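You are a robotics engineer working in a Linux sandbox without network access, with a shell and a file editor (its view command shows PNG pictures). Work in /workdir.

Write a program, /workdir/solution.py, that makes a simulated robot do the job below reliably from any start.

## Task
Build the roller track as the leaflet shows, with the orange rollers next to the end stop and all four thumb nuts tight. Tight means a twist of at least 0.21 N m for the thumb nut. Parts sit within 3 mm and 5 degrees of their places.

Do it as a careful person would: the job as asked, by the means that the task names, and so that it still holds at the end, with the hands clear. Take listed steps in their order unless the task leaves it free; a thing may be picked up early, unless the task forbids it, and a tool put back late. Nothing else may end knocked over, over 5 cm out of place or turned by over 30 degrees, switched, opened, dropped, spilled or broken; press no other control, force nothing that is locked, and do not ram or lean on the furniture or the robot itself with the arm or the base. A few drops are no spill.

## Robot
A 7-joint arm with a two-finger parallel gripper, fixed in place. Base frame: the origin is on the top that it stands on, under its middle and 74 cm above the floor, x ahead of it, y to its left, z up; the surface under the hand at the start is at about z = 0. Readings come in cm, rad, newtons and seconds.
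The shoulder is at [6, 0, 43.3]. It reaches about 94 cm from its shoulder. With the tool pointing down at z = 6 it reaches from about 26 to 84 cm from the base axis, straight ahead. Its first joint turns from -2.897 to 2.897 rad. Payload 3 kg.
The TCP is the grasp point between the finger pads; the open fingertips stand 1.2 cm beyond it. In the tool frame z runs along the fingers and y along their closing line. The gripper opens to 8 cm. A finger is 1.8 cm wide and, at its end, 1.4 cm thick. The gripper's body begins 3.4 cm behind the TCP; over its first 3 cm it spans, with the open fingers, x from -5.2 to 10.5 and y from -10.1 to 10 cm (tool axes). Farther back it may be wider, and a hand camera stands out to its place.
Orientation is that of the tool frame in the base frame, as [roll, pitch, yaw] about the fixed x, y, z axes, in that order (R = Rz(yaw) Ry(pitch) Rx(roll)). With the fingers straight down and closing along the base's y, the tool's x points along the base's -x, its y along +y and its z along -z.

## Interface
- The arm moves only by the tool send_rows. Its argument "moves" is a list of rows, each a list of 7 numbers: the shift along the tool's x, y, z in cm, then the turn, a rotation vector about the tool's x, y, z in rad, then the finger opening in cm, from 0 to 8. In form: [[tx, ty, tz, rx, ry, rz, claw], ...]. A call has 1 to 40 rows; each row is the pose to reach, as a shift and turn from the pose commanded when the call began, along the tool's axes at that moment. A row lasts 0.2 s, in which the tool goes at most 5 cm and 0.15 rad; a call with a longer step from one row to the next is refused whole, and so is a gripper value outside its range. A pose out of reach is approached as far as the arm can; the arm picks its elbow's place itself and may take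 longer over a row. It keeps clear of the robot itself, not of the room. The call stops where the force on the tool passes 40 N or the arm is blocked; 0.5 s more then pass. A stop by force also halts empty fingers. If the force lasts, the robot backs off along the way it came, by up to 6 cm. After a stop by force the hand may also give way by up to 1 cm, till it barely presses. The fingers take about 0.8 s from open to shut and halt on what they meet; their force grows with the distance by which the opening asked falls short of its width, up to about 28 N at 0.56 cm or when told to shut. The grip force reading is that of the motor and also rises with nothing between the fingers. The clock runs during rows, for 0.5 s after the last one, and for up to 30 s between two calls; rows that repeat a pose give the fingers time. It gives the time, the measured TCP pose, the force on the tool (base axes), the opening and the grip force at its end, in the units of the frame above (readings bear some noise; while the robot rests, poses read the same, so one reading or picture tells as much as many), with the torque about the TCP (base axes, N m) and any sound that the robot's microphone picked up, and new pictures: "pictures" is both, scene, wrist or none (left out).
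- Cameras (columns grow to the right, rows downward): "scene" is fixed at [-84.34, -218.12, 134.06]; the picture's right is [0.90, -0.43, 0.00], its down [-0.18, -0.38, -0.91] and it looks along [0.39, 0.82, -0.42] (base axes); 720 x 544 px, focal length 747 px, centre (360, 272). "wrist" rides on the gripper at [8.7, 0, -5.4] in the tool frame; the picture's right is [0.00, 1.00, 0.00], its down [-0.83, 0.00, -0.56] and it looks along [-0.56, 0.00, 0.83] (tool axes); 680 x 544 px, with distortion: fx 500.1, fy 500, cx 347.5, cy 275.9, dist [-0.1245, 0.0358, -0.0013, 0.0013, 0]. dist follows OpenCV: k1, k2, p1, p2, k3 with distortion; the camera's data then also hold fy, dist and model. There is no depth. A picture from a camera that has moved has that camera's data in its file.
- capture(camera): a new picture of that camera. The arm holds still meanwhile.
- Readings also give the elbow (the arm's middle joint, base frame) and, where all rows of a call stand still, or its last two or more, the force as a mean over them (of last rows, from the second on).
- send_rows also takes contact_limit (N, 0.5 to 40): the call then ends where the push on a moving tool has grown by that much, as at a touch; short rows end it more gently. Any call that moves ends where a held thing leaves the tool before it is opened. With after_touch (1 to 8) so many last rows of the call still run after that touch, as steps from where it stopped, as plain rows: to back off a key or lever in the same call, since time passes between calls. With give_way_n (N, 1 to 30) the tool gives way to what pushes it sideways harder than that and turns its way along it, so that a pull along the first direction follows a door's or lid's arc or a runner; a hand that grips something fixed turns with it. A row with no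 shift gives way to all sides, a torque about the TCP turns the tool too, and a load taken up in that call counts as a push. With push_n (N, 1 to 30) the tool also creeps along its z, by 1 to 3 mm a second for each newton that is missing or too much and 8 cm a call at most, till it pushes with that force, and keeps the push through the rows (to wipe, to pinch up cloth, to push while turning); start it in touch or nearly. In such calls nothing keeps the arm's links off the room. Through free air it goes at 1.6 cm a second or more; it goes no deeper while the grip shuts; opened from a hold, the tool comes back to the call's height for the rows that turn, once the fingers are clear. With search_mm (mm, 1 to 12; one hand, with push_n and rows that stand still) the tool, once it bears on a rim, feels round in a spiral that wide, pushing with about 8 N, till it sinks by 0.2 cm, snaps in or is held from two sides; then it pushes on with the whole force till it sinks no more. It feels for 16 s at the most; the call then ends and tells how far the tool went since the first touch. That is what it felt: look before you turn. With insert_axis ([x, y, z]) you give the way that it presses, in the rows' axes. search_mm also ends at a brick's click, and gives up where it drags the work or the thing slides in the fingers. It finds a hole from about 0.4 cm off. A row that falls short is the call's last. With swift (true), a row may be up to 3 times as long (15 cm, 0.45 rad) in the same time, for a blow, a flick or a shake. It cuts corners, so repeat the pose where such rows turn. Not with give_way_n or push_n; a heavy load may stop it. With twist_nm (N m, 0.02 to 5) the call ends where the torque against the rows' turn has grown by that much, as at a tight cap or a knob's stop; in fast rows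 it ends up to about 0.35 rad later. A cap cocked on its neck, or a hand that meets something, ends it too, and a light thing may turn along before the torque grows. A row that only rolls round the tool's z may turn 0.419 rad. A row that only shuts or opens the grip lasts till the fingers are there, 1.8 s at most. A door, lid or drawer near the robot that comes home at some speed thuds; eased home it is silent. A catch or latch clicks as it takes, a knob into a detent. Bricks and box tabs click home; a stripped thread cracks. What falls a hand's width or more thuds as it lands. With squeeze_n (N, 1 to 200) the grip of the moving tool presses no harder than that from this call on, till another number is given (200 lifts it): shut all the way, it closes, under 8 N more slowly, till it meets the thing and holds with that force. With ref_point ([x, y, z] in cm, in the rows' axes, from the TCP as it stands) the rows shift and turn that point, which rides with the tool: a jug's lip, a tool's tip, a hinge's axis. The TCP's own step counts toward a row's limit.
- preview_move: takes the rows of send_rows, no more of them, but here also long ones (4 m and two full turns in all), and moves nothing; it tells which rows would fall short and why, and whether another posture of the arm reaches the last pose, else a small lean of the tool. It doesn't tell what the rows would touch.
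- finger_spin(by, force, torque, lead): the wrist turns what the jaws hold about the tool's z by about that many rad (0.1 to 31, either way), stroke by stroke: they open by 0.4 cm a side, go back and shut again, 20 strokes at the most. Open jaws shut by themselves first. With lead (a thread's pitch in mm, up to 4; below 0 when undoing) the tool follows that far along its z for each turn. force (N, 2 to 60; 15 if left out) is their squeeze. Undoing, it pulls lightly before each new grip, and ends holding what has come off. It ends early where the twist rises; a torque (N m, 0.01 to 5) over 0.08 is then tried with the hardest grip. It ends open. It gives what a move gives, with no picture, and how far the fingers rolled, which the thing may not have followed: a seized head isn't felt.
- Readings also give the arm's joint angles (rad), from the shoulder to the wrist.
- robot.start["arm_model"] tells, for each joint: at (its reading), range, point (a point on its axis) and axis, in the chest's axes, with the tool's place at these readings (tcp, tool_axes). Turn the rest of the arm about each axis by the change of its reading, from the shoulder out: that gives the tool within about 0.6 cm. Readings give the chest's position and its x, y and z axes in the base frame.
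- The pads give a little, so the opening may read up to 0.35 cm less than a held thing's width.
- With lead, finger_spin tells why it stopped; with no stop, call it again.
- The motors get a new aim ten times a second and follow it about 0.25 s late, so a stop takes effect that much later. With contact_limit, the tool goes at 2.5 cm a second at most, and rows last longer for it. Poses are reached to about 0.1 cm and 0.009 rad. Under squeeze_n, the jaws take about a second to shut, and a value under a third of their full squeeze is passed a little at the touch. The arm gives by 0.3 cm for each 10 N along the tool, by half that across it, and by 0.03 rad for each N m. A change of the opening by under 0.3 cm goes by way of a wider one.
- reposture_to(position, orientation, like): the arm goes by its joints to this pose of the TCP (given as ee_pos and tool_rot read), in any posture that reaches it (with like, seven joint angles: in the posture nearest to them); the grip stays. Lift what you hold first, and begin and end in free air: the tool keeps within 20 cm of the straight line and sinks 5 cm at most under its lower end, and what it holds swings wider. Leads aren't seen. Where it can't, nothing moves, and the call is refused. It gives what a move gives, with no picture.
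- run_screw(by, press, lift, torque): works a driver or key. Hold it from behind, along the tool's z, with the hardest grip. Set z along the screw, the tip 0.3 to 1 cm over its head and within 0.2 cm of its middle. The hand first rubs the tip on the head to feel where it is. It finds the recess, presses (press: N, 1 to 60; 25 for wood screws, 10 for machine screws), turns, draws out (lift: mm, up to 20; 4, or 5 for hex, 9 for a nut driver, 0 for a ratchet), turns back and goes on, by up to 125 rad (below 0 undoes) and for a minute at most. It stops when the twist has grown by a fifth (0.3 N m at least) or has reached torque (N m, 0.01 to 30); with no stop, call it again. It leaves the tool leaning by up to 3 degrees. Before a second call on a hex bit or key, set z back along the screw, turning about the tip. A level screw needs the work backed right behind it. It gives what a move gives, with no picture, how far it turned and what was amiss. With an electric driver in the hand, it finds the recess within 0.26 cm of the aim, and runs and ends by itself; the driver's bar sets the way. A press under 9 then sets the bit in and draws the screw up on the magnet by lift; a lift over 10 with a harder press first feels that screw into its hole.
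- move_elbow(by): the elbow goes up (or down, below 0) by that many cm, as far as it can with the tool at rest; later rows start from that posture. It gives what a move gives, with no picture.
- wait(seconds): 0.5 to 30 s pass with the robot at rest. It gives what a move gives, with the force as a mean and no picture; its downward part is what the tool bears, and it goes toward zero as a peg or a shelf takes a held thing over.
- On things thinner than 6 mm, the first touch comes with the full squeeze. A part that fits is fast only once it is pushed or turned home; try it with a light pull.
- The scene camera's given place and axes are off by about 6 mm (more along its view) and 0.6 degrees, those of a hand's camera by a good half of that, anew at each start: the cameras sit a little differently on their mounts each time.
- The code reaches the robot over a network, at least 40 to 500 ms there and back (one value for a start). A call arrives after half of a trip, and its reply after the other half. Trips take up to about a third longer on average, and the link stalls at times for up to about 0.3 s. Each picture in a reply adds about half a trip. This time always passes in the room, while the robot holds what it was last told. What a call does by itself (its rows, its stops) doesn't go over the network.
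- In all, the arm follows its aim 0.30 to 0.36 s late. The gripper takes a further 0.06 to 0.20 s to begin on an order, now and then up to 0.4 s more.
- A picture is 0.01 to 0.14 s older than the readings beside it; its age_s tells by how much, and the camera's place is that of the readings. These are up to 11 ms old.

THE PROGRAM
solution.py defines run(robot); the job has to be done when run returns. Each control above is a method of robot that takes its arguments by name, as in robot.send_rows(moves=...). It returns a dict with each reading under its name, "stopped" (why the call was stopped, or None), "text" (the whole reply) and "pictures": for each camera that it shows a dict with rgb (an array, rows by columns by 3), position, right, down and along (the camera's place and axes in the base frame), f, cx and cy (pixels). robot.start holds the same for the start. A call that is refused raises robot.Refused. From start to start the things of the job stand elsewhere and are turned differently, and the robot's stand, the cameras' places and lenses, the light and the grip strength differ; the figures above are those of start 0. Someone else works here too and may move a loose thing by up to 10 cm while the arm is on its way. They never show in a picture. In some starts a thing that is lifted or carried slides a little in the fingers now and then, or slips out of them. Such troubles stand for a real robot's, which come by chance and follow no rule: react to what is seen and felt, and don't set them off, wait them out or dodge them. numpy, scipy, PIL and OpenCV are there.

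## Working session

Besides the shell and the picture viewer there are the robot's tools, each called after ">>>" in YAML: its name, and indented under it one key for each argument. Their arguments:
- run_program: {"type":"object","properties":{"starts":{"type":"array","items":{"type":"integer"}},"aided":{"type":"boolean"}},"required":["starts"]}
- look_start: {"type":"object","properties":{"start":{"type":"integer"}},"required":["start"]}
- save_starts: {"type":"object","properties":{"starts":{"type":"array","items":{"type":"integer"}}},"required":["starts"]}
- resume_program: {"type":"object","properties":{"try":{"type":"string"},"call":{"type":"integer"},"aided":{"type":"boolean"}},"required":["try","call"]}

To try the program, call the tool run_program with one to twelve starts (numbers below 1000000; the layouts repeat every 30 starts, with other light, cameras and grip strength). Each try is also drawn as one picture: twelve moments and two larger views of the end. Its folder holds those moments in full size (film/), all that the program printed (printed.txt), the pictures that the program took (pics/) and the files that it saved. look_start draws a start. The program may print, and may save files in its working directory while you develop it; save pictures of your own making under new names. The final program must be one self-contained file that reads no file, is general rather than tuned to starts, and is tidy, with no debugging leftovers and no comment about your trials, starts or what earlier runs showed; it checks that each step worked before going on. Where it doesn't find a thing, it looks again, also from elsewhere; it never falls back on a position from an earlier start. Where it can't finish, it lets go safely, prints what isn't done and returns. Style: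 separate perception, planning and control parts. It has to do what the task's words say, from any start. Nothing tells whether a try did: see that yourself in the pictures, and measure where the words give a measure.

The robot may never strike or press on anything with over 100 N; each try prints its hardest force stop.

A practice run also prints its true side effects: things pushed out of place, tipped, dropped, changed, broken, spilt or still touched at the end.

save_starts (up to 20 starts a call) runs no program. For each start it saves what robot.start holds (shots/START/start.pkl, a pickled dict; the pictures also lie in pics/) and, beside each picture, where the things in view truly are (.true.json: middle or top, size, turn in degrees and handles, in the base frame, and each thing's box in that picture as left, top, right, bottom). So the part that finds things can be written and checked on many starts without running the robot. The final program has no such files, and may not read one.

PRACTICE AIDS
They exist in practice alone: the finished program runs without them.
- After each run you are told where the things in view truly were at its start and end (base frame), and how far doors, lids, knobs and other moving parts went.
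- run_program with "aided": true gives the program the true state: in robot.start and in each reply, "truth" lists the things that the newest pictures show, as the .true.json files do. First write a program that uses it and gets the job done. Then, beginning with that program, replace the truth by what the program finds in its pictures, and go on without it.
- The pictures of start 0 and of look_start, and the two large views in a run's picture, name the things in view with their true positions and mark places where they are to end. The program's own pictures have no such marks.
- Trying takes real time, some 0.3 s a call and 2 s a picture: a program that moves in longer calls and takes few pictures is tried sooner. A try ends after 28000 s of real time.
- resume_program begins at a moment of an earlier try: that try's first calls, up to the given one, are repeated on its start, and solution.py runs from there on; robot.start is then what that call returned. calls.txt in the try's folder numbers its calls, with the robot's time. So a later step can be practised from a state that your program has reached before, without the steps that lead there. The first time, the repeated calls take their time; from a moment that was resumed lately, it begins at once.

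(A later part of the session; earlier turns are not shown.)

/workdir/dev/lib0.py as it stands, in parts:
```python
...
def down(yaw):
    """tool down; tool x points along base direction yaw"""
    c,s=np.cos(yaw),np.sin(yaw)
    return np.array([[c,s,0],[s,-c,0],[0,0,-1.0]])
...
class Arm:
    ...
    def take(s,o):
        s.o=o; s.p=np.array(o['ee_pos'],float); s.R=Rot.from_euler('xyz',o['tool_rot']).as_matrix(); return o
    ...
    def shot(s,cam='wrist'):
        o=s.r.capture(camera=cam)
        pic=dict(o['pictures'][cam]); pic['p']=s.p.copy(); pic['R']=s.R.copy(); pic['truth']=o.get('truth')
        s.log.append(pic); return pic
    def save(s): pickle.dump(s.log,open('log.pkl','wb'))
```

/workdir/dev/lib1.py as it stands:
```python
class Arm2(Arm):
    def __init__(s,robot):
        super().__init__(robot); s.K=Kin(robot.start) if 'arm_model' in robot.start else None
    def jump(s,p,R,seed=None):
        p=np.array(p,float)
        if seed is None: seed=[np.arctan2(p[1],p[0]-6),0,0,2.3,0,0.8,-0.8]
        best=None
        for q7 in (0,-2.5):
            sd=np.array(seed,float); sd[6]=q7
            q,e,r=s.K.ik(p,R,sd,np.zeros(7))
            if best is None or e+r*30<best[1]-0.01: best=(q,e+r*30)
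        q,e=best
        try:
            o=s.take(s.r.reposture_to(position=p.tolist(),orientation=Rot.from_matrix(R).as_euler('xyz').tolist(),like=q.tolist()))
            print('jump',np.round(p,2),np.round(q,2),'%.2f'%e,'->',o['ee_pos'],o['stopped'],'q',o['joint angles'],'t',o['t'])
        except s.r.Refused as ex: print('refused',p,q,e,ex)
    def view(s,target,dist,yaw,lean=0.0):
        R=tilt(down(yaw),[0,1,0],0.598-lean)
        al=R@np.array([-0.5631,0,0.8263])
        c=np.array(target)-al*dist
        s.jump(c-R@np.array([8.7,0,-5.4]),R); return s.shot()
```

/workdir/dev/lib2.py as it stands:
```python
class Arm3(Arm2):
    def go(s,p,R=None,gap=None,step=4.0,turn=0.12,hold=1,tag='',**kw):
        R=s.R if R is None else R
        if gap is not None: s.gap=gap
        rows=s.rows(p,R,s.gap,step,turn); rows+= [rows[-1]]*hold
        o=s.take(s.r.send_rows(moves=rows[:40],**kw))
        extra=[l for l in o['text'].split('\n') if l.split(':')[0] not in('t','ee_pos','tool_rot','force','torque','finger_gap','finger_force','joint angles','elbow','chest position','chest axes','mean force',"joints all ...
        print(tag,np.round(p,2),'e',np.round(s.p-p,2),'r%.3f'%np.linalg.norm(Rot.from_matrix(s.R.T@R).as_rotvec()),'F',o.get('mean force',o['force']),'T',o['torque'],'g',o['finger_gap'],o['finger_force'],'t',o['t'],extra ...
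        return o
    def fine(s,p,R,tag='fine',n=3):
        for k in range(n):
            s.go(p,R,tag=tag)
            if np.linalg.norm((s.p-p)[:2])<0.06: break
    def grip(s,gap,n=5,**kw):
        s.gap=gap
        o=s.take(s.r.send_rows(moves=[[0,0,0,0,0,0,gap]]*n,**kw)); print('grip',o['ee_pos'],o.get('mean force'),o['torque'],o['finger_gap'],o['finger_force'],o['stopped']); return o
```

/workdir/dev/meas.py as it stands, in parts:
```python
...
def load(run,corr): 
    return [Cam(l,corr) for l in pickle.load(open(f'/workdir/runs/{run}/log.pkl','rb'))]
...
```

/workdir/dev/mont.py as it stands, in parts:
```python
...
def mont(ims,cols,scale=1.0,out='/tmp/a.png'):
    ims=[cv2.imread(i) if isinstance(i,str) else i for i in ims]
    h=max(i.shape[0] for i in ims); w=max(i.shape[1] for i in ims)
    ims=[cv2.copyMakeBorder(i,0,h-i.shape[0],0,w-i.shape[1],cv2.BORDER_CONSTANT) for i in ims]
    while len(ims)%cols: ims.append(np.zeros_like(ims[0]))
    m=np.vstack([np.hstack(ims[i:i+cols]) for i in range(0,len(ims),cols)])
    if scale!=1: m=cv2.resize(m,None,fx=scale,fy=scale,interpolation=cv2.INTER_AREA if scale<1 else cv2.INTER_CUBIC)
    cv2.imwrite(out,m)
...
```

```bash
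cd /workdir; cat dev/lib0.py dev/kin.py dev/lib1.py dev/lib2.py > solution.py; cat >> solution.py <<'E'
def run(robot):
    a=Arm3(robot); pi=np.pi; D=down(pi); A=np.array
    def txt(o): a.take(o); print('   >>',[l for l in o['text'].split('\n') if l.split(':')[0] not in('joint angles','elbow','chest position','chest axes')])
    # drag test on the bar beside the rail
    a.jump([30,-24,16],down(0.0)); a.go(A([27.7,-22,7]),down(0.0),gap=0)
    a.go(A([27.7,-22,2.5]),down(0),step=.3,contact_limit=6,tag='press')
    z=a.p[2]
    a.go(A([27.7,-22,z-0.2]),down(0),tag='press2')
    a.go(A([25.2,-22,z-0.2]),down(0),step=.4,tag='drag')
    a.go(A([25.2,-22,12]),down(0)); a.shot()
    a.go(A([30,-26,16]),down(pi/2),gap=4.5)
    S=down(np.radians(98))
    c=A([17.15,-15.95,0]); d=A([np.cos(np.radians(-82)),np.sin(np.radians(-82)),0])
    g=c+d*10
    a.jump(g+[3,-3,14],S); a.go(g+[0,0,6],S)
    a.go(g+[0,0,1.6],S,step=.5,contact_limit=8); a.grip(0); off=10+(a.p-g)@d
    a.go(g+[0,0,3.5],S,step=.5); a.grip(0); a.shot()
    S=down(pi/2)
    a.go(g+[3,0,4],S,step=1); a.go(g+[6,0,12.5],S,step=2); 
    t=A([31.25,-10.55-off,0])
    a.go(t+[0,0,12.5],S); a.fine(t+[0,0,10.0],S); a.shot(); a.shot('scene')
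    a.go(t+[0,0,6.4],S,step=.3,contact_limit=5,tag='bar down'); a.shot(); a.shot('scene')
    a.grip(3.5); a.go(t+[0,0,16],S); a.shot('scene')
    a.jump([40,0,25],D); a.shot()
    a.jump([20.6,34.2,12],down(np.radians(222))); R=down(np.radians(222-180+180))
    a.fine(A([20.55,34.2,4]),R); a.shot(); a.go(A([20.55,34.2,1.45]),R,step=.4,contact_limit=6); a.grip(0); a.shot()
    a.go(A([20.55,34.2,12]),R); a.grip(0,3); a.shot()
    a.go(A([33,15,13]),D); a.fine(A([31.25,5.55,9.9]),D); a.shot()
    a.go(A([31.25,5.55,8.3]),D,step=.15,contact_limit=4,tag='nut down'); a.shot()
    txt(robot.finger_spin(by=3.0,lead=1.0)); a.shot()
    txt(robot.finger_spin(by=20,lead=1.0,torque=0.3)); a.shot()
    txt(robot.finger_spin(by=20,lead=1.0,torque=0.3)); a.shot()
    a.go(a.p+[0,0,8]); a.shot()
    a.save()
E
```

```text
(no output)
```

>>> run_program:
  starts: [33,63,93]

```text
start 33: the program ran to its end; ended at 135 s after 56 calls; force stops 1, the hardest at 40 N; side effects: none; picture: runs/011_start33/film.png
truly, at the start (base frame, cm): steel roller middle [40.5, 34.7, 2.4], turned -90.0 degrees; steel roller middle [40.5, 25.9, 2.4], turned -90.0 degrees; steel roller middle [40.5, 21.4, 2.4], turned -90.0 degrees; steel roller middle [40.5, 17.1, 2.4], turned -90.0 degrees; steel roller middle [40.5, -39.3, 2.4], turned -90.0 degrees; steel roller middle [40.5, -48.1, 2.4], turned -90.0 degrees; steel roller middle [40.5, -52.5, 2.4], turned -90.0 degrees; brake roller middle [40.5, 30.2, 2.4], turned -90.0 degrees; brake roller middle [40.5, -43.8, 2.4], turned -90.0 degrees; red end stop middle [25.5, -44.6, 4.4], turned 0.0 degrees; yellow guide bar middle [17.2, -16.0, 0.9], turned -82.0 degrees; yellow guide bar middle [28.0, -8.7, 0.9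], turned 89.0 degrees; thumb nut middle [20.1, 16.9, 0.8], turned 79.0 degrees; thumb nut middle [28.0, 15.8, 0.8], turned 81.0 degrees; track leaflet middle [60.9, 1.2, 13.3], turned -90.0 degrees
truly, at the end (base frame, cm): steel roller middle [40.5, 34.7, 2.4], turned -90.0 degrees; steel roller middle [40.5, 25.9, 2.4], turned -90.0 degrees; steel roller middle [40.5, 21.4, 2.4], turned -90.0 degrees; steel roller middle [40.5, 17.1, 2.4], turned -90.0 degrees; steel roller middle [40.5, -39.3, 2.4], turned -90.0 degrees; steel roller middle [40.5, -48.1, 2.4], turned -90.0 degrees; steel roller middle [40.5, -52.5, 2.4], turned -90.0 degrees; brake roller middle [40.5, 30.2, 2.4], turned -90.0 degrees; brake roller middle [40.5, -43.8, 2.4], turned -90.0 degrees; red end stop middle [25.5, -44.6, 4.4], turned 0.0 degrees; yellow guide bar middle [31.3, -10.6, 5.9], turned -90.0 degrees; yellow guide bar middle [25.6, -8.7, 0.9], turned 87.0 degrees; thumb nut middle [28.6, 2.7, 1.3], turned -101.0 degrees; thumb nut middle [20.1, 16.9, 0.8], turned 79.0 degrees; thumb nut middle [28.0, 15.8, 0.8], turned 81.0 degrees; track leaflet middle [60.9, 1.2, 13.3], turned -90.0 degrees
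 0.06  0.06] r0.007 F [-0.3, 1.2, -0.4] T [-0.02, -0.04, 0.0] g 3.46 0.0 t 57.6 
fine [20.55 34.2   4.  ] e [-0.03  0.03  0.06] r0.005 F [-0.2, 0.7, 0.3] T [-0.02, 0.0, -0.01] g 3.46 0.1 t 58.9 
 [20.55 34.2   1.45] e [ 0.02 -0.2  -0.13] r0.009 F [-0.2, -0.1, 0.5] T [-0.04, -0.02, 0.0] g 3.46 0.0 t 61.8 
grip [20.57, 33.99, 1.31] [0.06, -0.05, 0.05] [0.0, -0.01, 0.01] 2.64 26.5 None
 [20.55 34.2  12.  ] e [-0.13  0.2   0.  ] r0.002 F [0.4, -0.3, 0.1] T [0.05, 0.01, -0.02] g 2.64 25.9 t 66.2 
grip [20.42, 34.4, 11.99] [0.07, -0.09, -0.07] [0.02, 0.0, -0.01] 2.64 26.5 None
 [33 15 13] e [ 0.24 -0.2   0.01] r0.003 F [0.0, 0.5, 0.6] T [-0.02, 0.02, 0.01] g 2.64 25.7 t 70.5 
fine [31.25  5.55  9.9 ] e [ 0.1   0.08 -0.14] r0.004 F [-0.1, -0.1, 0.0] T [-0.02, 0.02, -0.01] g 2.64 25.8 t 72.2 
fine [31.25  5.55  9.9 ] e [-0.07 -0.03  0.08] r0.007 F [0.1, -0.8, 0.4] T [-0.04, 0.02, -0.02] g 2.64 26.4 t 73.5 
fine [31.25  5.55  9.9 ] e [ 0.02 -0.01 -0.02] r0.005 F [0.0, -0.5, -0.1] T [0.01, 0.0, 0.01] g 2.64 25.5 t 74.8 
nut down [31.25  5.55  8.3 ] e [-0.06  0.09  0.78] r0.005 F [1.6, 0.1, -0.1] T [-0.03, -0.04, 0.0] g 2.63 26.2 t 77.5 ["stopped in row 8: the force on the tool changed by as much as was asked; the commanded pose now lies on the row's line, as far along as the tool got"]
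   >> ['t: 100.5', 'ee_pos: [31.1, 5.62, 8.71]', 'tool_rot: [3.141, -0.003, 2.62]', 'force: [-1.0, -0.5, -0.8]', 'mean force: [-1.06, -0.33, 0.17]', 'torque: [-0.02, -0.05, 0.0]', 'finger_gap: 0.56', 'finger_force: 15.4', 'fingers rolled: 2.618', 'strokes: 2', 'stopped: the grip shut on nothing']
   >> ['t: 128.4', 'ee_pos: [31.17, 5.54, 9.04]', 'tool_rot: [-3.14, -0.003, 2.139]', 'force: [0.7, -0.7, 0.4]', 'torque: [0.05, 0.01, 0.02]', 'finger_gap: 0.0', 'finger_force: 20.7', 'stops so far: 1, the hardest at 40 N', 'stopped: the force on the tool passed its limit at 40 N (the readings are from after the stop); the commanded pose is now the measured one', 'fingers rolled: 6.51', 'strokes: 4']
   >> ['t: 131.2', 'ee_pos: [31.18, 5.54, 9.05]', 'tool_rot: [-3.14, -0.003, 2.142]', 'force: [0.0, -0.4, -0.4]', 'mean force: [-0.03, -0.03, 0.48]', 'torque: [-0.01, -0.03, -0.02]', 'finger_gap: 0.0', 'finger_force: 20.5', 'stops so far: 1, the hardest at 40 N', 'fingers rolled: 0.0', 'strokes: 0', 'stopped: the jaws are shut, and hold nothing']
 [31.18  5.54 17.05] e [-0.07  0.02 -0.02] r0.000 F [-0.2, 0.7, 0.0] T [-0.02, -0.01, 0.03] g 0.0 20.2 t 134.6 ['stops so far: 1, the hardest at 40 N']

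start 63: the program ran to its end; ended at 218 s after 54 calls; force stops 0; side effects: none; picture: runs/011_start63/film.png
truly, at the start (base frame, cm): steel roller middle [40.5, 34.7, 2.4], turned -90.0 degrees; steel roller middle [40.5, 25.9, 2.4], turned -90.0 degrees; steel roller middle [40.5, 21.4, 2.4], turned -90.0 degrees; steel roller middle [40.5, 17.1, 2.4], turned -90.0 degrees; steel roller middle [40.5, -39.3, 2.4], turned -90.0 degrees; steel roller middle [40.5, -48.1, 2.4], turned -90.0 degrees; steel roller middle [40.5, -52.5, 2.4], turned -90.0 degrees; brake roller middle [40.5, 30.2, 2.4], turned -90.0 degrees; brake roller middle [40.5, -43.8, 2.4], turned -90.0 degrees; red end stop middle [25.5, -44.6, 4.4], turned 0.0 degrees; yellow guide bar middle [17.2, -16.0, 0.9], turned -82.0 degrees; yellow guide bar middle [28.0, -8.7, 0.9], turned 89.0 degrees; thumb nut middle [20.1, 16.9, 0.8], turned 79.0 degrees; thumb nut middle [17.2, 11.3, 0.8], turned 65.0 degrees; thumb nut middle [28.0, 15.8, 0.8], turned 81.0 degrees; track leaflet middle [60.9, 1.2, 13.3], turned -90.0 degrees
truly, at the end (base frame, cm): steel roller middle [40.5, 34.7, 2.4], turned -90.0 degrees; steel roller middle [40.5, 25.9, 2.4], turned -90.0 degrees; steel roller middle [40.5, 21.4, 2.4], turned -90.0 degrees; steel roller middle [40.5, 17.1, 2.4], turned -90.0 degrees; steel roller middle [40.5, -39.3, 2.4], turned -90.0 degrees; steel roller middle [40.5, -48.1, 2.4], turned -90.0 degrees; steel roller middle [40.5, -52.5, 2.4], turned -90.0 degrees; brake roller middle [40.5, 30.2, 2.4], turned -90.0 degrees; brake roller middle [40.5, -43.8, 2.4], turned -90.0 degrees; red end stop middle [25.5, -44.6, 4.4], turned 0.0 degrees;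 yellow guide bar middle [31.2, -10.7, 5.9], turned -90.0 degrees; yellow guide bar middle [26.3, -9.0, 0.9], turned 86.0 degrees; thumb nut middle [31.3, 5.5, 7.7], turned 139.0 degrees; thumb nut middle [20.1, 16.9, 0.8], turned 79.0 degrees; thumb nut middle [17.2, 11.3, 0.8], turned 65.0 degrees; thumb nut middle [28.0, 15.8, 0.8], turned 81.0 degrees
12 -0.05  0.15] r0.006 F [-0.1, -0.4, 0.9] T [0.0, -0.05, 0.0] g 3.46 0.1 t 41.3 
jump [40.  0. 25.] [-0.   -0.25 -0.    2.91  0.    0.48 -0.  ] 0.00 -> [39.92, 0.04, 25.05] None q [-0.026, -0.253, 0.031, 2.913, 0.017, 0.482, -0.014] t 43.4
jump [20.6 34.2 12. ] [1.17 0.33 0.   2.76 0.   0.06 0.43] 0.00 -> [20.61, 34.23, 11.97] None q [1.154, 0.328, 0.005, 2.756, -0.035, 0.058, 0.464] t 46.3
fine [20.55 34.2   4.  ] e [ 0.05 -0.06  0.37] r0.006 F [0.5, 0.2, 0.3] T [-0.04, 0.03, 0.01] g 3.46 0.1 t 47.6 
fine [20.55 34.2   4.  ] e [-0.03  0.02 -0.03] r0.004 F [0.0, -0.3, 0.3] T [0.0, 0.02, 0.01] g 3.46 0.2 t 48.6 
 [20.55 34.2   1.45] e [-0.11  0.09 -0.2 ] r0.004 F [-0.1, -0.2, 0.1] T [0.03, 0.04, 0.0] g 3.46 0.0 t 51.0 
grip [20.44, 34.28, 1.25] [-0.01, -0.05, 0.3] [0.0, -0.01, 0.0] 2.64 32.3 None
 [20.55 34.2  12.  ] e [ 0.2   0.33 -0.09] r0.007 F [-0.2, 0.7, -0.6] T [-0.02, -0.01, -0.01] g 2.64 33.5 t 54.5 
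grip [20.75, 34.54, 11.9] [0.0, 0.05, -0.32] [0.03, -0.02, 0.01] 2.64 33.1 None
 [33 15 13] e [-0.16 -0.48 -0.1 ] r0.003 F [-0.1, -0.6, 0.1] T [0.02, 0.01, 0.0] g 2.64 33.3 t 58.2 
fine [31.25  5.55  9.9 ] e [-0.12  0.27  0.05] r0.005 F [-0.1, 0.7, -0.5] T [0.04, 0.02, 0.01] g 2.64 33.3 t 59.7 
fine [31.25  5.55  9.9 ] e [ 0.   -0.05 -0.02] r0.002 F [0.7, -0.6, -0.2] T [-0.03, 0.02, 0.01] g 2.64 32.4 t 60.8 
nut down [31.25  5.55  8.3 ] e [-0.03 -0.04  0.4 ] r0.003 F [-0.6, -0.2, -2.6] T [-0.01, -0.05, -0.02] g 2.58 32.7 t 63.5 ["stopped in row 10: the force on the tool changed by as much as was asked; the commanded pose now lies on the row's line, as far along as the tool got"]
   >> ['t: 81.2', 'ee_pos: [31.32, 5.46, 9.04]', 'tool_rot: [-3.135, 0.004, 2.229]', 'force: [0.3, 0.9, 0.0]', 'mean force: [-0.15, 0.31, -0.44]', 'torque: [0.01, -0.02, 0.0]', 'finger_gap: 4.06', 'finger_force: 0.1', 'fingers rolled: 3.002', 'strokes: 3']
   >> ['t: 150.0', 'ee_pos: [31.36, 5.54, 8.75]', 'tool_rot: [-3.136, 0.014, 0.475]', 'force: [0.3, -1.1, -0.3]', 'mean force: [0.01, 0.01, 0.47]', 'torque: [0.0, -0.01, -0.04]', 'finger_gap: 4.21', 'finger_force: 0.1', 'fingers rolled: 17.453', 'strokes: 7']
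   >> ['t: 215.9', 'ee_pos: [31.3, 5.51, 8.66]', 'tool_rot: [-3.133, 0.014, 0.468]', 'force: [0.3, 0.5, 0.0]', 'mean force: [-0.23, 0.19, -0.15]', 'torque: [-0.01, 0.03, -0.01]', 'finger_gap: 4.07', 'finger_force: 0.2', 'fingers rolled: 15.708', 'strokes: 6']
 [31.3   5.51 16.66] e [-0.2   0.11  0.06] r0.004 F [0.2, -0.5, 0.1] T [-0.03, -0.03, -0.03] g 0.0 20.9 t 217.9

start 93: the program ran to its end; ended at 106 s after 53 calls; force stops 1, the hardest at 40 N; side effects: none; picture: runs/011_start93/film.png
truly, at the start (base frame, cm): steel roller middle [40.5, 34.7, 2.4], turned -90.0 degrees; steel roller middle [40.5, 25.9, 2.4], turned -90.0 degrees; steel roller middle [40.5, 21.3, 2.4], turned -90.0 degrees; steel roller middle [40.5, 17.1, 2.4], turned -90.0 degrees; steel roller middle [40.5, -39.3, 2.4], turned -90.0 degrees; steel roller middle [40.5, -48.1, 2.4], turned -90.0 degrees; steel roller middle [40.5, -52.5, 2.4], turned -90.0 degrees; brake roller middle [40.5, 30.1, 2.4], turned -90.0 degrees; brake roller middle [40.5, -43.9, 2.4], turned -90.0 degrees; red end stop middle [25.5, -44.6, 4.4], turned 0.0 degrees; yellow guide bar middle [17.2, -16.0, 0.9], turned -82.0 degrees; yellow guide bar middle [28.0, -8.7, 0.9], turned 89.0 degrees; thumb nut middle [20.1, 16.8, 0.8], turned 79.0 degrees; thumb nut middle [28.0, 15.8, 0.8], turned 81.0 degrees; track leaflet middle [60.9, 1.2, 13.3], turned -90.0 degrees
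truly, at the end (base frame, cm): steel roller middle [40.5, 34.7, 2.4], turned -90.0 degrees; steel roller middle [40.5, 25.9, 2.4], turned -90.0 degrees; steel roller middle [40.5, 21.3, 2.4], turned -90.0 degrees; steel roller middle [40.5, 17.1, 2.4], turned -90.0 degrees; steel roller middle [40.5, -39.3, 2.4], turned -90.0 degrees; steel roller middle [40.5, -48.1, 2.4], turned -90.0 degrees; steel roller middle [40.5, -52.5, 2.4], turned -90.0 degrees; brake roller middle [40.5, 30.1, 2.4], turned -90.0 degrees; brake roller middle [40.5, -43.9, 2.4], turned -90.0 degrees; red end stop middle [25.5, -44.6, 4.4], turned 0.0 degrees; yellow guide bar middle [31.3, -10.6, 5.9], turned -90.0 degrees; yellow guide bar middle [26.1, -8.9, 0.9], turned 87.0 degrees; thumb nut middle [20.1, 16.8, 0.8], turned 79.0 degrees; thumb nut middle [28.0, 15.8, 0.8], turned 81.0 degrees; track leaflet middle [60.9, 1.2, 13.3], turned -90.0 degrees
0.002 F [0.2, 0.2, 0.1] T [0.02, 0.0, 0.0] g 3.47 0.1 t 57.3 ['stops so far: 1, the hardest at 40 N']
grip [20.53, 34.1, 1.52] [-0.08, 0.0, 0.09] [0.0, -0.04, 0.03] 2.61 42.1 None
 [20.55 34.2  12.  ] e [-0.08  0.01  0.  ] r0.003 F [-0.3, 0.4, 0.6] T [0.0, 0.02, 0.01] g 2.61 42.1 t 61.5 ['stops so far: 1, the hardest at 40 N']
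grip [20.47, 34.21, 12.0] [-0.19, -0.02, -0.22] [-0.03, -0.03, -0.01] 2.61 42.0 None
 [33 15 13] e [0.11 0.   0.06] r0.007 F [0.7, 0.1, 0.5] T [-0.02, -0.02, -0.01] g 2.61 42.2 t 65.6 ['stops so far: 1, the hardest at 40 N']
fine [31.25  5.55  9.9 ] e [ 0.06 -0.07 -0.02] r0.010 F [-0.1, -0.3, 0.1] T [0.0, 0.0, 0.01] g 2.61 42.1 t 67.2 ['stops so far: 1, the hardest at 40 N']
fine [31.25  5.55  9.9 ] e [-0.07  0.03 -0.02] r0.006 F [1.1, 0.5, -0.2] T [0.02, 0.0, 0.01] g 2.61 42.4 t 68.4 ['stops so far: 1, the hardest at 40 N']
fine [31.25  5.55  9.9 ] e [0.01 0.   0.02] r0.004 F [0.6, 0.2, 0.4] T [0.01, 0.01, 0.03] g 2.61 42.5 t 69.7 ['stops so far: 1, the hardest at 40 N']
nut down [31.25  5.55  8.3 ] e [-0.08  0.02  0.92] r0.004 F [0.2, -0.6, -0.5] T [-0.03, -0.01, -0.03] g 2.59 41.6 t 72.1 ['stops so far: 1, the hardest at 40 N', "stopped in row 8: the force on the tool changed by as much as was asked; the commanded pose now lies on the row's line, as far along as the tool got"]
   >> ['t: 97.1', 'ee_pos: [31.23, 5.6, 9.06]', 'tool_rot: [-3.138, -0.002, 2.618]', 'force: [-1.6, -0.7, -0.9]', 'mean force: [-0.12, -0.05, -0.07]', 'torque: [0.0, 0.01, -0.02]', 'finger_gap: 0.0', 'finger_force: 0.0', 'stops so far: 1, the hardest at 40 N', 'fingers rolled: 2.618', 'strokes: 2', 'stopped: the grip shut on nothing']
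   >> ['t: 99.7', 'ee_pos: [31.23, 5.59, 9.06]', 'tool_rot: [-3.138, -0.002, 2.618]', 'force: [0.7, -0.3, -0.1]', 'mean force: [0.02, 0.04, -0.08]', 'torque: [0.05, 0.0, -0.01]', 'finger_gap: 0.0', 'finger_force: 0.1', 'stops so far: 1, the hardest at 40 N', 'fingers rolled: 0.0', 'strokes: 0', 'stopped: the jaws are shut, and hold nothing']
   >> ['t: 102.3', 'ee_pos: [31.23, 5.6, 9.06]', 'tool_rot: [-3.138, -0.002, 2.618]', 'force: [-0.7, -0.2, -0.1]', 'mean force: [0.01, -0.21, 0.05]', 'torque: [0.0, 0.01, -0.02]', 'finger_gap: 0.0', 'finger_force: 0.2', 'stops so far: 1, the hardest at 40 N', 'fingers rolled: 0.0', 'strokes: 0', 'stopped: the jaws are shut, and hold nothing']
 [31.23  5.6  17.06] e [-0.05  0.03  0.01] r0.000 F [0.4, 0.3, -0.6] T [0.02, -0.01, 0.01] g 0.0 0.0 t 105.7 ['stops so far: 1, the hardest at 40 N']
```

```bash
cd /workdir; ls -l --time-style=full-iso runs/011*/printed.txt runs/011*/pics/000_wrist.png| cut -c25-; grep -n -B2 "passed its" runs/011_start93/printed.txt | cut -c1-200; for s in 33 63; do grep -E "press|drag|bar down" runs/011_start$s/printed.txt | cut -c1-140; done; python3 -c "
from dev.meas import *
out=[]
for s in (33,63,93):
    L=pickle.load(open(f'runs/011_start{s}/log.pkl','rb'))
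    out+=[L[i]['rgb'][244:,150:550,::-1] for i in (-8,-6,-5,-4,-1)]
mont(out,5,1)"
```

```text
 414674 1970-01-01 00:00:00.000000000 +0000 runs/011_start33/pics/000_wrist.png
   5662 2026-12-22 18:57:30.691857288 +0000 runs/011_start33/printed.txt
 400747 1970-01-01 00:00:00.000000000 +0000 runs/011_start63/pics/000_wrist.png
   5132 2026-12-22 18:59:55.260844351 +0000 runs/011_start63/printed.txt
 415345 1970-01-01 00:00:00.000000000 +0000 runs/011_start93/pics/000_wrist.png
   5694 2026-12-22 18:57:02.213541045 +0000 runs/011_start93/printed.txt
16- [ 31.25 -20.58  12.5 ] e [ 0.11 -0.    0.01] r0.004 F [0.4, 0.7, -2.3] T [-0.15, -0.04, 0.0] g 2.17 41.8 t 37.5 
17-fine [ 31.25 -20.58  10.  ] e [-0.03  0.02  0.04] r0.004 F [0.1, -0.2, -1.2] T [-0.13, -0.01, 0.0] g 2.17 41.7 t 38.8 
18:bar down [ 31.25 -20.58   6.4 ] e [ 0.08 -0.06  0.27] r0.003 F [-0.3, -0.7, -0.6] T [-0.13, 0.01, -0.03] g 2.17 42.1 t 42.9 ['stops so far: 1, the hardest at 40 N', 'stopped in row 14: the force on
press [ 27.7 -22.    2.5] e [0.16 0.05 0.53] r0.004 F [0.0, 0.4, 1.3] T [0.0, 0.01, 0.02] g 0.0 18.9 t 10.0 ["stopped in row 16: the force o
press2 [ 27.7  -22.     2.83] e [0.15 0.03 0.19] r0.004 F [1.1, 2.0, 7.5] T [0.08, 0.02, -0.05] g 0.0 20.1 t 11.3 
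drag [ 25.2  -22.     2.83] e [0.07 0.   0.19] r0.005 F [3.3, -1.8, 12.5] T [0.05, -0.05, -0.03] g 0.0 19.7 t 13.8 
bar down [ 31.25 -20.66   6.4 ] e [-0.05  0.12  1.88] r0.003 F [1.9, 0.1, 0.0] T [0.36, -0.04, -0.01] g 2.19 26.5 t 45.6 ["stopped in row 8:
press [ 27.7 -22.    2.5] e [-0.07  0.13  0.55] r0.007 F [0.1, 0.4, 0.4] T [-0.01, -0.03, -0.03] g 0.01 25.4 t 7.9 ["stopped in row 16: the 
press2 [ 27.7  -22.     2.85] e [-0.01  0.03  0.17] r0.002 F [-1.6, 1.8, 7.1] T [0.03, 0.05, 0.0] g 0.01 25.8 t 9.0 
drag [ 25.2  -22.     2.85] e [ 0.24 -0.17  0.19] r0.006 F [3.3, -0.7, 11.4] T [0.06, 0.04, -0.05] g 0.01 25.8 t 11.3 
bar down [ 31.25 -20.22   6.4 ] e [-0.06 -0.04  1.97] r0.006 F [-0.1, 0.2, -0.7] T [-0.16, 0.02, 0.02] g 2.17 32.9 t 38.0 ["stopped in row 8
```

View /tmp/a.png

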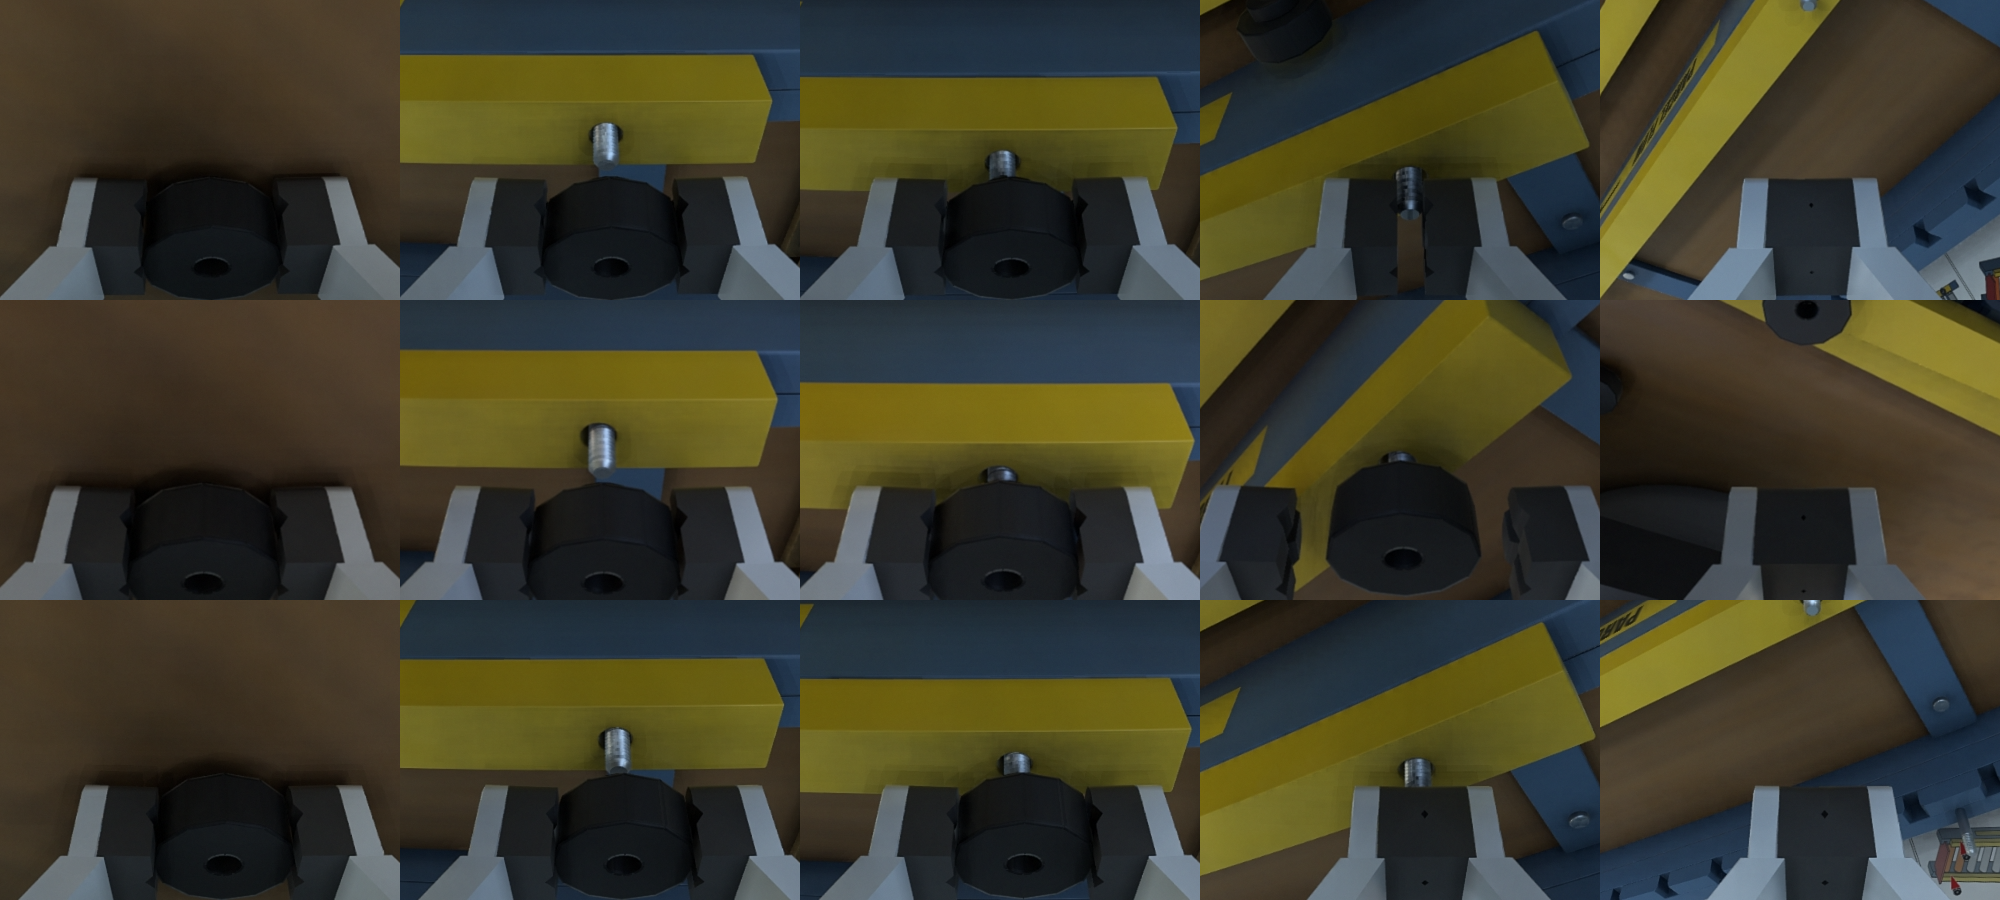

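```bash
cd /workdir; tail -14 runs/011_start63/calls.txt; cat dev/lib0.py dev/kin.py dev/lib1.py dev/lib2.py > solution.py; cat >> solution.py <<'E'
def run(robot):
    a=Arm3(robot); pi=np.pi; D=down(pi); A=np.array
    def txt(o): a.take(o); print('   >>',[l for l in o['text'].split('\n') if l.split(':')[0] not in('elbow','chest position','chest axes')])
    txt(robot.finger_spin(by=20,lead=1.0,torque=0.3)); a.shot()
    txt(robot.finger_spin(by=3,lead=1.0,torque=0.3)); a.shot()
    txt(robot.send_rows(moves=[[0,0,0,0,0,-0.3,4],[0,0,0,0,0,-0.5,4]]))
    a.grip(0)
    for k in range(10):
        o=robot.send_rows(moves=[[0,0,0,0,0,0.02*j,0] for j in (1,2,3,3,3)]); print(o['tool_rot'],o['torque'],o['finger_gap'],o['finger_force'],o['mean force'],[l for l in o['text'].split('\n') if 'sound' in l or 'crack' in l or 'heard' in l])
    a.save()
E
```

```text
41 58.2 s send_rows
42 59.7 s send_rows
43 60.8 s send_rows
44 60.9 s capture
45 63.5 s send_rows
46 63.5 s capture
47 81.2 s finger_spin
48 81.2 s capture
49 150.0 s finger_spin
50 150.1 s capture
51 215.9 s finger_spin
52 216.0 s capture
53 217.9 s send_rows
54 217.9 s capture
```

>>> resume_program:
  try: "011_start63"
  call: 51

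```text
start 63: the program ran to its end; ended at 295 s after 16 calls; force stops 0; side effects: track nut is still touched; picture: runs/012_start63/film.png
truly, at the start (base frame, cm): steel roller middle [40.5, 34.7, 2.4], turned -90.0 degrees; steel roller middle [40.5, 25.9, 2.4], turned -90.0 degrees; steel roller middle [40.5, 21.4, 2.4], turned -90.0 degrees; steel roller middle [40.5, 17.1, 2.4], turned -90.0 degrees; steel roller middle [40.5, -39.3, 2.4], turned -90.0 degrees; steel roller middle [40.5, -48.1, 2.4], turned -90.0 degrees; steel roller middle [40.5, -52.5, 2.4], turned -90.0 degrees; brake roller middle [40.5, 30.2, 2.4], turned -90.0 degrees; brake roller middle [40.5, -43.8, 2.4], turned -90.0 degrees; red end stop middle [25.5, -44.6, 4.4], turned 0.0 degrees; yellow guide bar middle [17.2, -16.0, 0.9], turned -82.0 degrees; yellow guide bar middle [28.0, -8.7, 0.9], turned 89.0 degrees; thumb nut middle [20.1, 16.9, 0.8], turned 79.0 degrees; thumb nut middle [17.2, 11.3, 0.8], turned 65.0 degrees; thumb nut middle [28.0, 15.8, 0.8], turned 81.0 degrees; track leaflet middle [60.9, 1.2, 13.3], turned -90.0 degrees
truly, at the end (base frame, cm): steel roller middle [40.5, 17.1, 2.4], turned -90.0 degrees; steel roller middle [40.5, -39.3, 2.4], turned -90.0 degrees; steel roller middle [40.5, -48.1, 2.4], turned -90.0 degrees; steel roller middle [40.5, -52.5, 2.4], turned -90.0 degrees; brake roller middle [40.5, -43.8, 2.4], turned -90.0 degrees; red end stop middle [25.5, -44.6, 4.4], turned 0.0 degrees; yellow guide bar middle [31.2, -10.7, 5.9], turned -90.0 degrees; yellow guide bar middle [26.3, -9.0, 0.9], turned 86.0 degrees; thumb nut middle [31.3, 5.5, 7.6], turned -126.0 degrees; thumb nut middle [20.1, 16.9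, 0.8], turned 79.0 degrees; thumb nut middle [17.2, 11.3, 0.8], turned 65.0 degrees; thumb nut middle [28.0, 15.8, 0.8], turned 81.0 degrees; track leaflet middle [60.9, 1.2, 13.3], turned -90.0 degrees
   >> ['t: 253.7', 'ee_pos: [31.33, 5.52, 8.71]', 'tool_rot: [-3.141, -0.01, 3.063]', 'force: [-0.9, -0.5, 0.0]', 'mean force: [0.25, 0.06, 0.12]', 'torque: [-0.02, 0.0, 0.0]', 'finger_gap: 3.96', 'finger_force: 0.0', 'joint angles: [0.141, 0.431, 0.101, 3.007, 0.136, -0.288, 0.182]', 'fingers rolled: 4.538', 'strokes: 4', 'stopped: the twist at the wrist rose to the torque asked for']
   >> ['t: 274.9', 'ee_pos: [31.2, 5.44, 8.83]', 'tool_rot: [-3.14, -0.01, 2.163]', 'force: [-0.4, 0.9, 0.2]', 'mean force: [0.32, 0.46, 0.03]', 'torque: [0.0, -0.01, 0.0]', 'finger_gap: 4.06', 'finger_force: 0.1', 'joint angles: [-0.023, 0.447, 0.326, 2.997, 0.447, -0.305, 0.826]', 'fingers rolled: 3.002', 'strokes: 3']
   >> ['t: 276.0', 'ee_pos: [31.17, 5.52, 8.91]', 'tool_rot: [-3.14, -0.01, 2.667]', 'force: [0.5, 0.1, 0.1]', 'torque: [-0.03, 0.01, 0.01]', 'finger_gap: 4.06', 'finger_force: 0.0', 'joint angles: [0.068, 0.426, 0.206, 3.011, 0.278, -0.288, 0.464]', "joints allow a turn about the tool's z of: [2.443, -5.411]"]
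grip [31.2, 5.57, 8.9] [0.65, 1.63, 1.92] [0.2, -0.13, 0.07] 2.71 33.2 None
[3.14, -0.011, 2.606] [0.24, -0.12, 0.14] 2.69 32.7 [-0.7, 4.17, 2.45] []
[3.138, -0.012, 2.545] [-0.01, -0.08, 0.19] 2.69 33.1 [1.01, 0.15, 1.29] []
[-3.14, -0.014, 2.482] [0.01, -0.06, 0.1] 2.67 33.2 [-0.08, -0.45, 3.77] []
[3.141, -0.014, 2.421] [-0.18, 0.08, -0.11] 2.63 33.1 [-0.93, 2.78, 2.07] []
[3.141, -0.009, 2.365] [-0.05, -0.07, 0.03] 2.61 32.4 [1.77, 3.02, 1.36] []
[3.14, -0.009, 2.3] [0.23, -0.09, -0.11] 2.54 33.4 [2.58, 3.98, 1.28] []
[-3.142, -0.011, 2.252] [0.18, -0.22, 0.27] 2.53 32.7 [0.59, 4.88, 4.51] []
[3.138, -0.012, 2.195] [0.0, 0.27, 0.19] 2.54 32.9 [1.54, 7.84, 4.75] []
[-3.14, -0.011, 2.136] [0.02, 0.14, 0.32] 2.54 32.6 [0.32, 5.0, 2.88] []
[3.141, -0.012, 2.079] [0.04, -0.27, 0.46] 2.58 33.0 [-0.05, 5.25, 2.99] []
```

```bash
cd /workdir; cat $(ls -d runs/* | tail -1)/printed.txt
```

```text
   >> ['t: 253.7', 'ee_pos: [31.33, 5.52, 8.71]', 'tool_rot: [-3.141, -0.01, 3.063]', 'force: [-0.9, -0.5, 0.0]', 'mean force: [0.25, 0.06, 0.12]', 'torque: [-0.02, 0.0, 0.0]', 'finger_gap: 3.96', 'finger_force: 0.0', 'joint angles: [0.141, 0.431, 0.101, 3.007, 0.136, -0.288, 0.182]', 'fingers rolled: 4.538', 'strokes: 4', 'stopped: the twist at the wrist rose to the torque asked for']
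   >> ['t: 274.9', 'ee_pos: [31.2, 5.44, 8.83]', 'tool_rot: [-3.14, -0.01, 2.163]', 'force: [-0.4, 0.9, 0.2]', 'mean force: [0.32, 0.46, 0.03]', 'torque: [0.0, -0.01, 0.0]', 'finger_gap: 4.06', 'finger_force: 0.1', 'joint angles: [-0.023, 0.447, 0.326, 2.997, 0.447, -0.305, 0.826]', 'fingers rolled: 3.002', 'strokes: 3']
   >> ['t: 276.0', 'ee_pos: [31.17, 5.52, 8.91]', 'tool_rot: [-3.14, -0.01, 2.667]', 'force: [0.5, 0.1, 0.1]', 'torque: [-0.03, 0.01, 0.01]', 'finger_gap: 4.06', 'finger_force: 0.0', 'joint angles: [0.068, 0.426, 0.206, 3.011, 0.278, -0.288, 0.464]', "joints allow a turn about the tool's z of: [2.443, -5.411]"]
grip [31.2, 5.57, 8.9] [0.65, 1.63, 1.92] [0.2, -0.13, 0.07] 2.71 33.2 None
[3.14, -0.011, 2.606] [0.24, -0.12, 0.14] 2.69 32.7 [-0.7, 4.17, 2.45] []
[3.138, -0.012, 2.545] [-0.01, -0.08, 0.19] 2.69 33.1 [1.01, 0.15, 1.29] []
[-3.14, -0.014, 2.482] [0.01, -0.06, 0.1] 2.67 33.2 [-0.08, -0.45, 3.77] []
[3.141, -0.014, 2.421] [-0.18, 0.08, -0.11] 2.63 33.1 [-0.93, 2.78, 2.07] []
[3.141, -0.009, 2.365] [-0.05, -0.07, 0.03] 2.61 32.4 [1.77, 3.02, 1.36] []
[3.14, -0.009, 2.3] [0.23, -0.09, -0.11] 2.54 33.4 [2.58, 3.98, 1.28] []
[-3.142, -0.011, 2.252] [0.18, -0.22, 0.27] 2.53 32.7 [0.59, 4.88, 4.51] []
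[3.138, -0.012, 2.195] [0.0, 0.27, 0.19] 2.54 32.9 [1.54, 7.84, 4.75] []
[-3.14, -0.011, 2.136] [0.02, 0.14, 0.32] 2.54 32.6 [0.32, 5.0, 2.88] []
[3.141, -0.012, 2.079] [0.04, -0.27, 0.46] 2.58 33.0 [-0.05, 5.25, 2.99] []
```

```bash
cd /workdir; cat dev/lib0.py dev/kin.py dev/lib1.py dev/lib2.py > solution.py; cat >> solution.py <<'E'
import io,contextlib
def run(robot):
    a=Arm3(robot); pi=np.pi; D=down(pi); A=np.array
    rng=np.random.default_rng(int(robot.start['pictures']['wrist']['f']*10))
    def txt(tag,o): a.take(o); print(tag,o['t'],o['ee_pos'],o['tool_rot'][2],o.get('mean force',o['force']),o['torque'],o['finger_gap'],o['finger_force'],[l for l in o['text'].split('\n') if l.split(':')[0] not in('t','ee_pos','tool_rot','force','torque','finger_gap','finger_force','joint angles','elbow','chest position','chest axes','mean force',"joints allow a turn about the tool's z of")]); return o
    with contextlib.redirect_stdout(io.StringIO()):
        S=down(np.radians(98))
        c=A([17.15,-15.95,0]); d=A([np.cos(np.radians(-82)),np.sin(np.radians(-82)),0])
        g=c+d*10
        a.jump(g+[3,-3,14],S); a.go(g+[0,0,6],S,gap=4.5)
        a.go(g+[0,0,1.6],S,step=.8,contact_limit=8); a.grip(0); off=10+(a.p-g)@d
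        a.go(g+[0,0,3.5],S,step=1)
        S=down(pi/2)
        a.go(g+[3,0,4],S,step=1); a.go(g+[6,0,12.5],S,step=2); 
        t=A([31.25,-10.55-off,0])
        a.go(t+[0,0,12.5],S); a.fine(t+[0,0,10.0],S)
    a.go(t+[0,0,6.4],S,step=.2,contact_limit=8,tag='bar down')
    with contextlib.redirect_stdout(io.StringIO()):
        a.grip(3.5); a.go(t+[0,0,16],S)
        R=down(np.radians(222)); a.jump([20.6,34.2,12],R)
        a.go(A([20.55,34.2,4]),R); a.go(A([20.55,34.2,1.5]),R,step=.5,contact_limit=6); a.grip(0)
        h=a.p[2]; dx=(A([20.55,34.2,0])-a.p)@a.R[:,0]
        a.go(A([20.55,34.2,12]),R)
        th=rng.uniform(0,2*pi); r=rng.uniform(0,.3); err=r*A([np.cos(th),np.sin(th),0])
        s=A([31.25,-26.65,0])
        D=down(np.radians(250)); t=s+err-D[:,0]*dx
        a.go(A([33,15,13]),down(pi)); a.go(t+[0,0,13],D); a.fine(t+[0,0,8.2+h],D)
    print('h',h,'err',np.round(a.p-s+D[:,0]*dx,2))
    txt('search',robot.send_rows(moves=[[0,0,0,0,0,0,0]]*5,push_n=8,search_mm=4)); print('bottom',a.p[2]-h); a.shot()
    txt('turn',robot.send_rows(moves=[[0,0,0,0,0,0.3*k,0] for k in range(1,12)],push_n=3)); print('bottom',a.p[2]-h)
    total=3.3
    txt('open',robot.send_rows(moves=[[0,0,0,0,0,0,3.6]]*2)); a.shot()
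    for k in range(12):
        zt=max(7.45-total/2/pi*.1,6.8)
        with contextlib.redirect_stdout(io.StringIO()):
            yaw=np.arctan2(a.R[1,0],a.R[0,0]); back=min(a.o['joint angles'][6]+3.2,4.8)
            robot.send_rows(moves=[[0,0,0,0,0,-back*j/13,3.6] for j in list(range(1,14))+[13]]); a.take(robot.send_rows(moves=[[0,0,0,0,0,0,3.6]]))
            yaw=np.arctan2(a.R[1,0],a.R[0,0]); a.go(s+[0,0,zt+1.65],down(yaw),gap=3.6)
            a.grip(0,2)
        o=txt('stroke',robot.send_rows(moves=[[0,0,0.076*j/15,0,0,4.8*j/15,0] for j in range(1,16)],twist_nm=0.15))
        total+=(yaw-np.arctan2(a.R[1,0],a.R[0,0]))%(2*pi); print('  total',round(total,2),o['joint angles'])
        if o['stopped']: break
        robot.send_rows(moves=[[0,0,0,0,0,0,3.6]]*2)
    for k in range(14):
        o=txt('slow',robot.send_rows(moves=[[0,0,0,0,0,0.03*j,0] for j in (1,2,3)]))
    a.grip(3.6); a.go(a.p+[0,0,8],gap=3.6)
    a.save()
E
```

```text
(no output)
```

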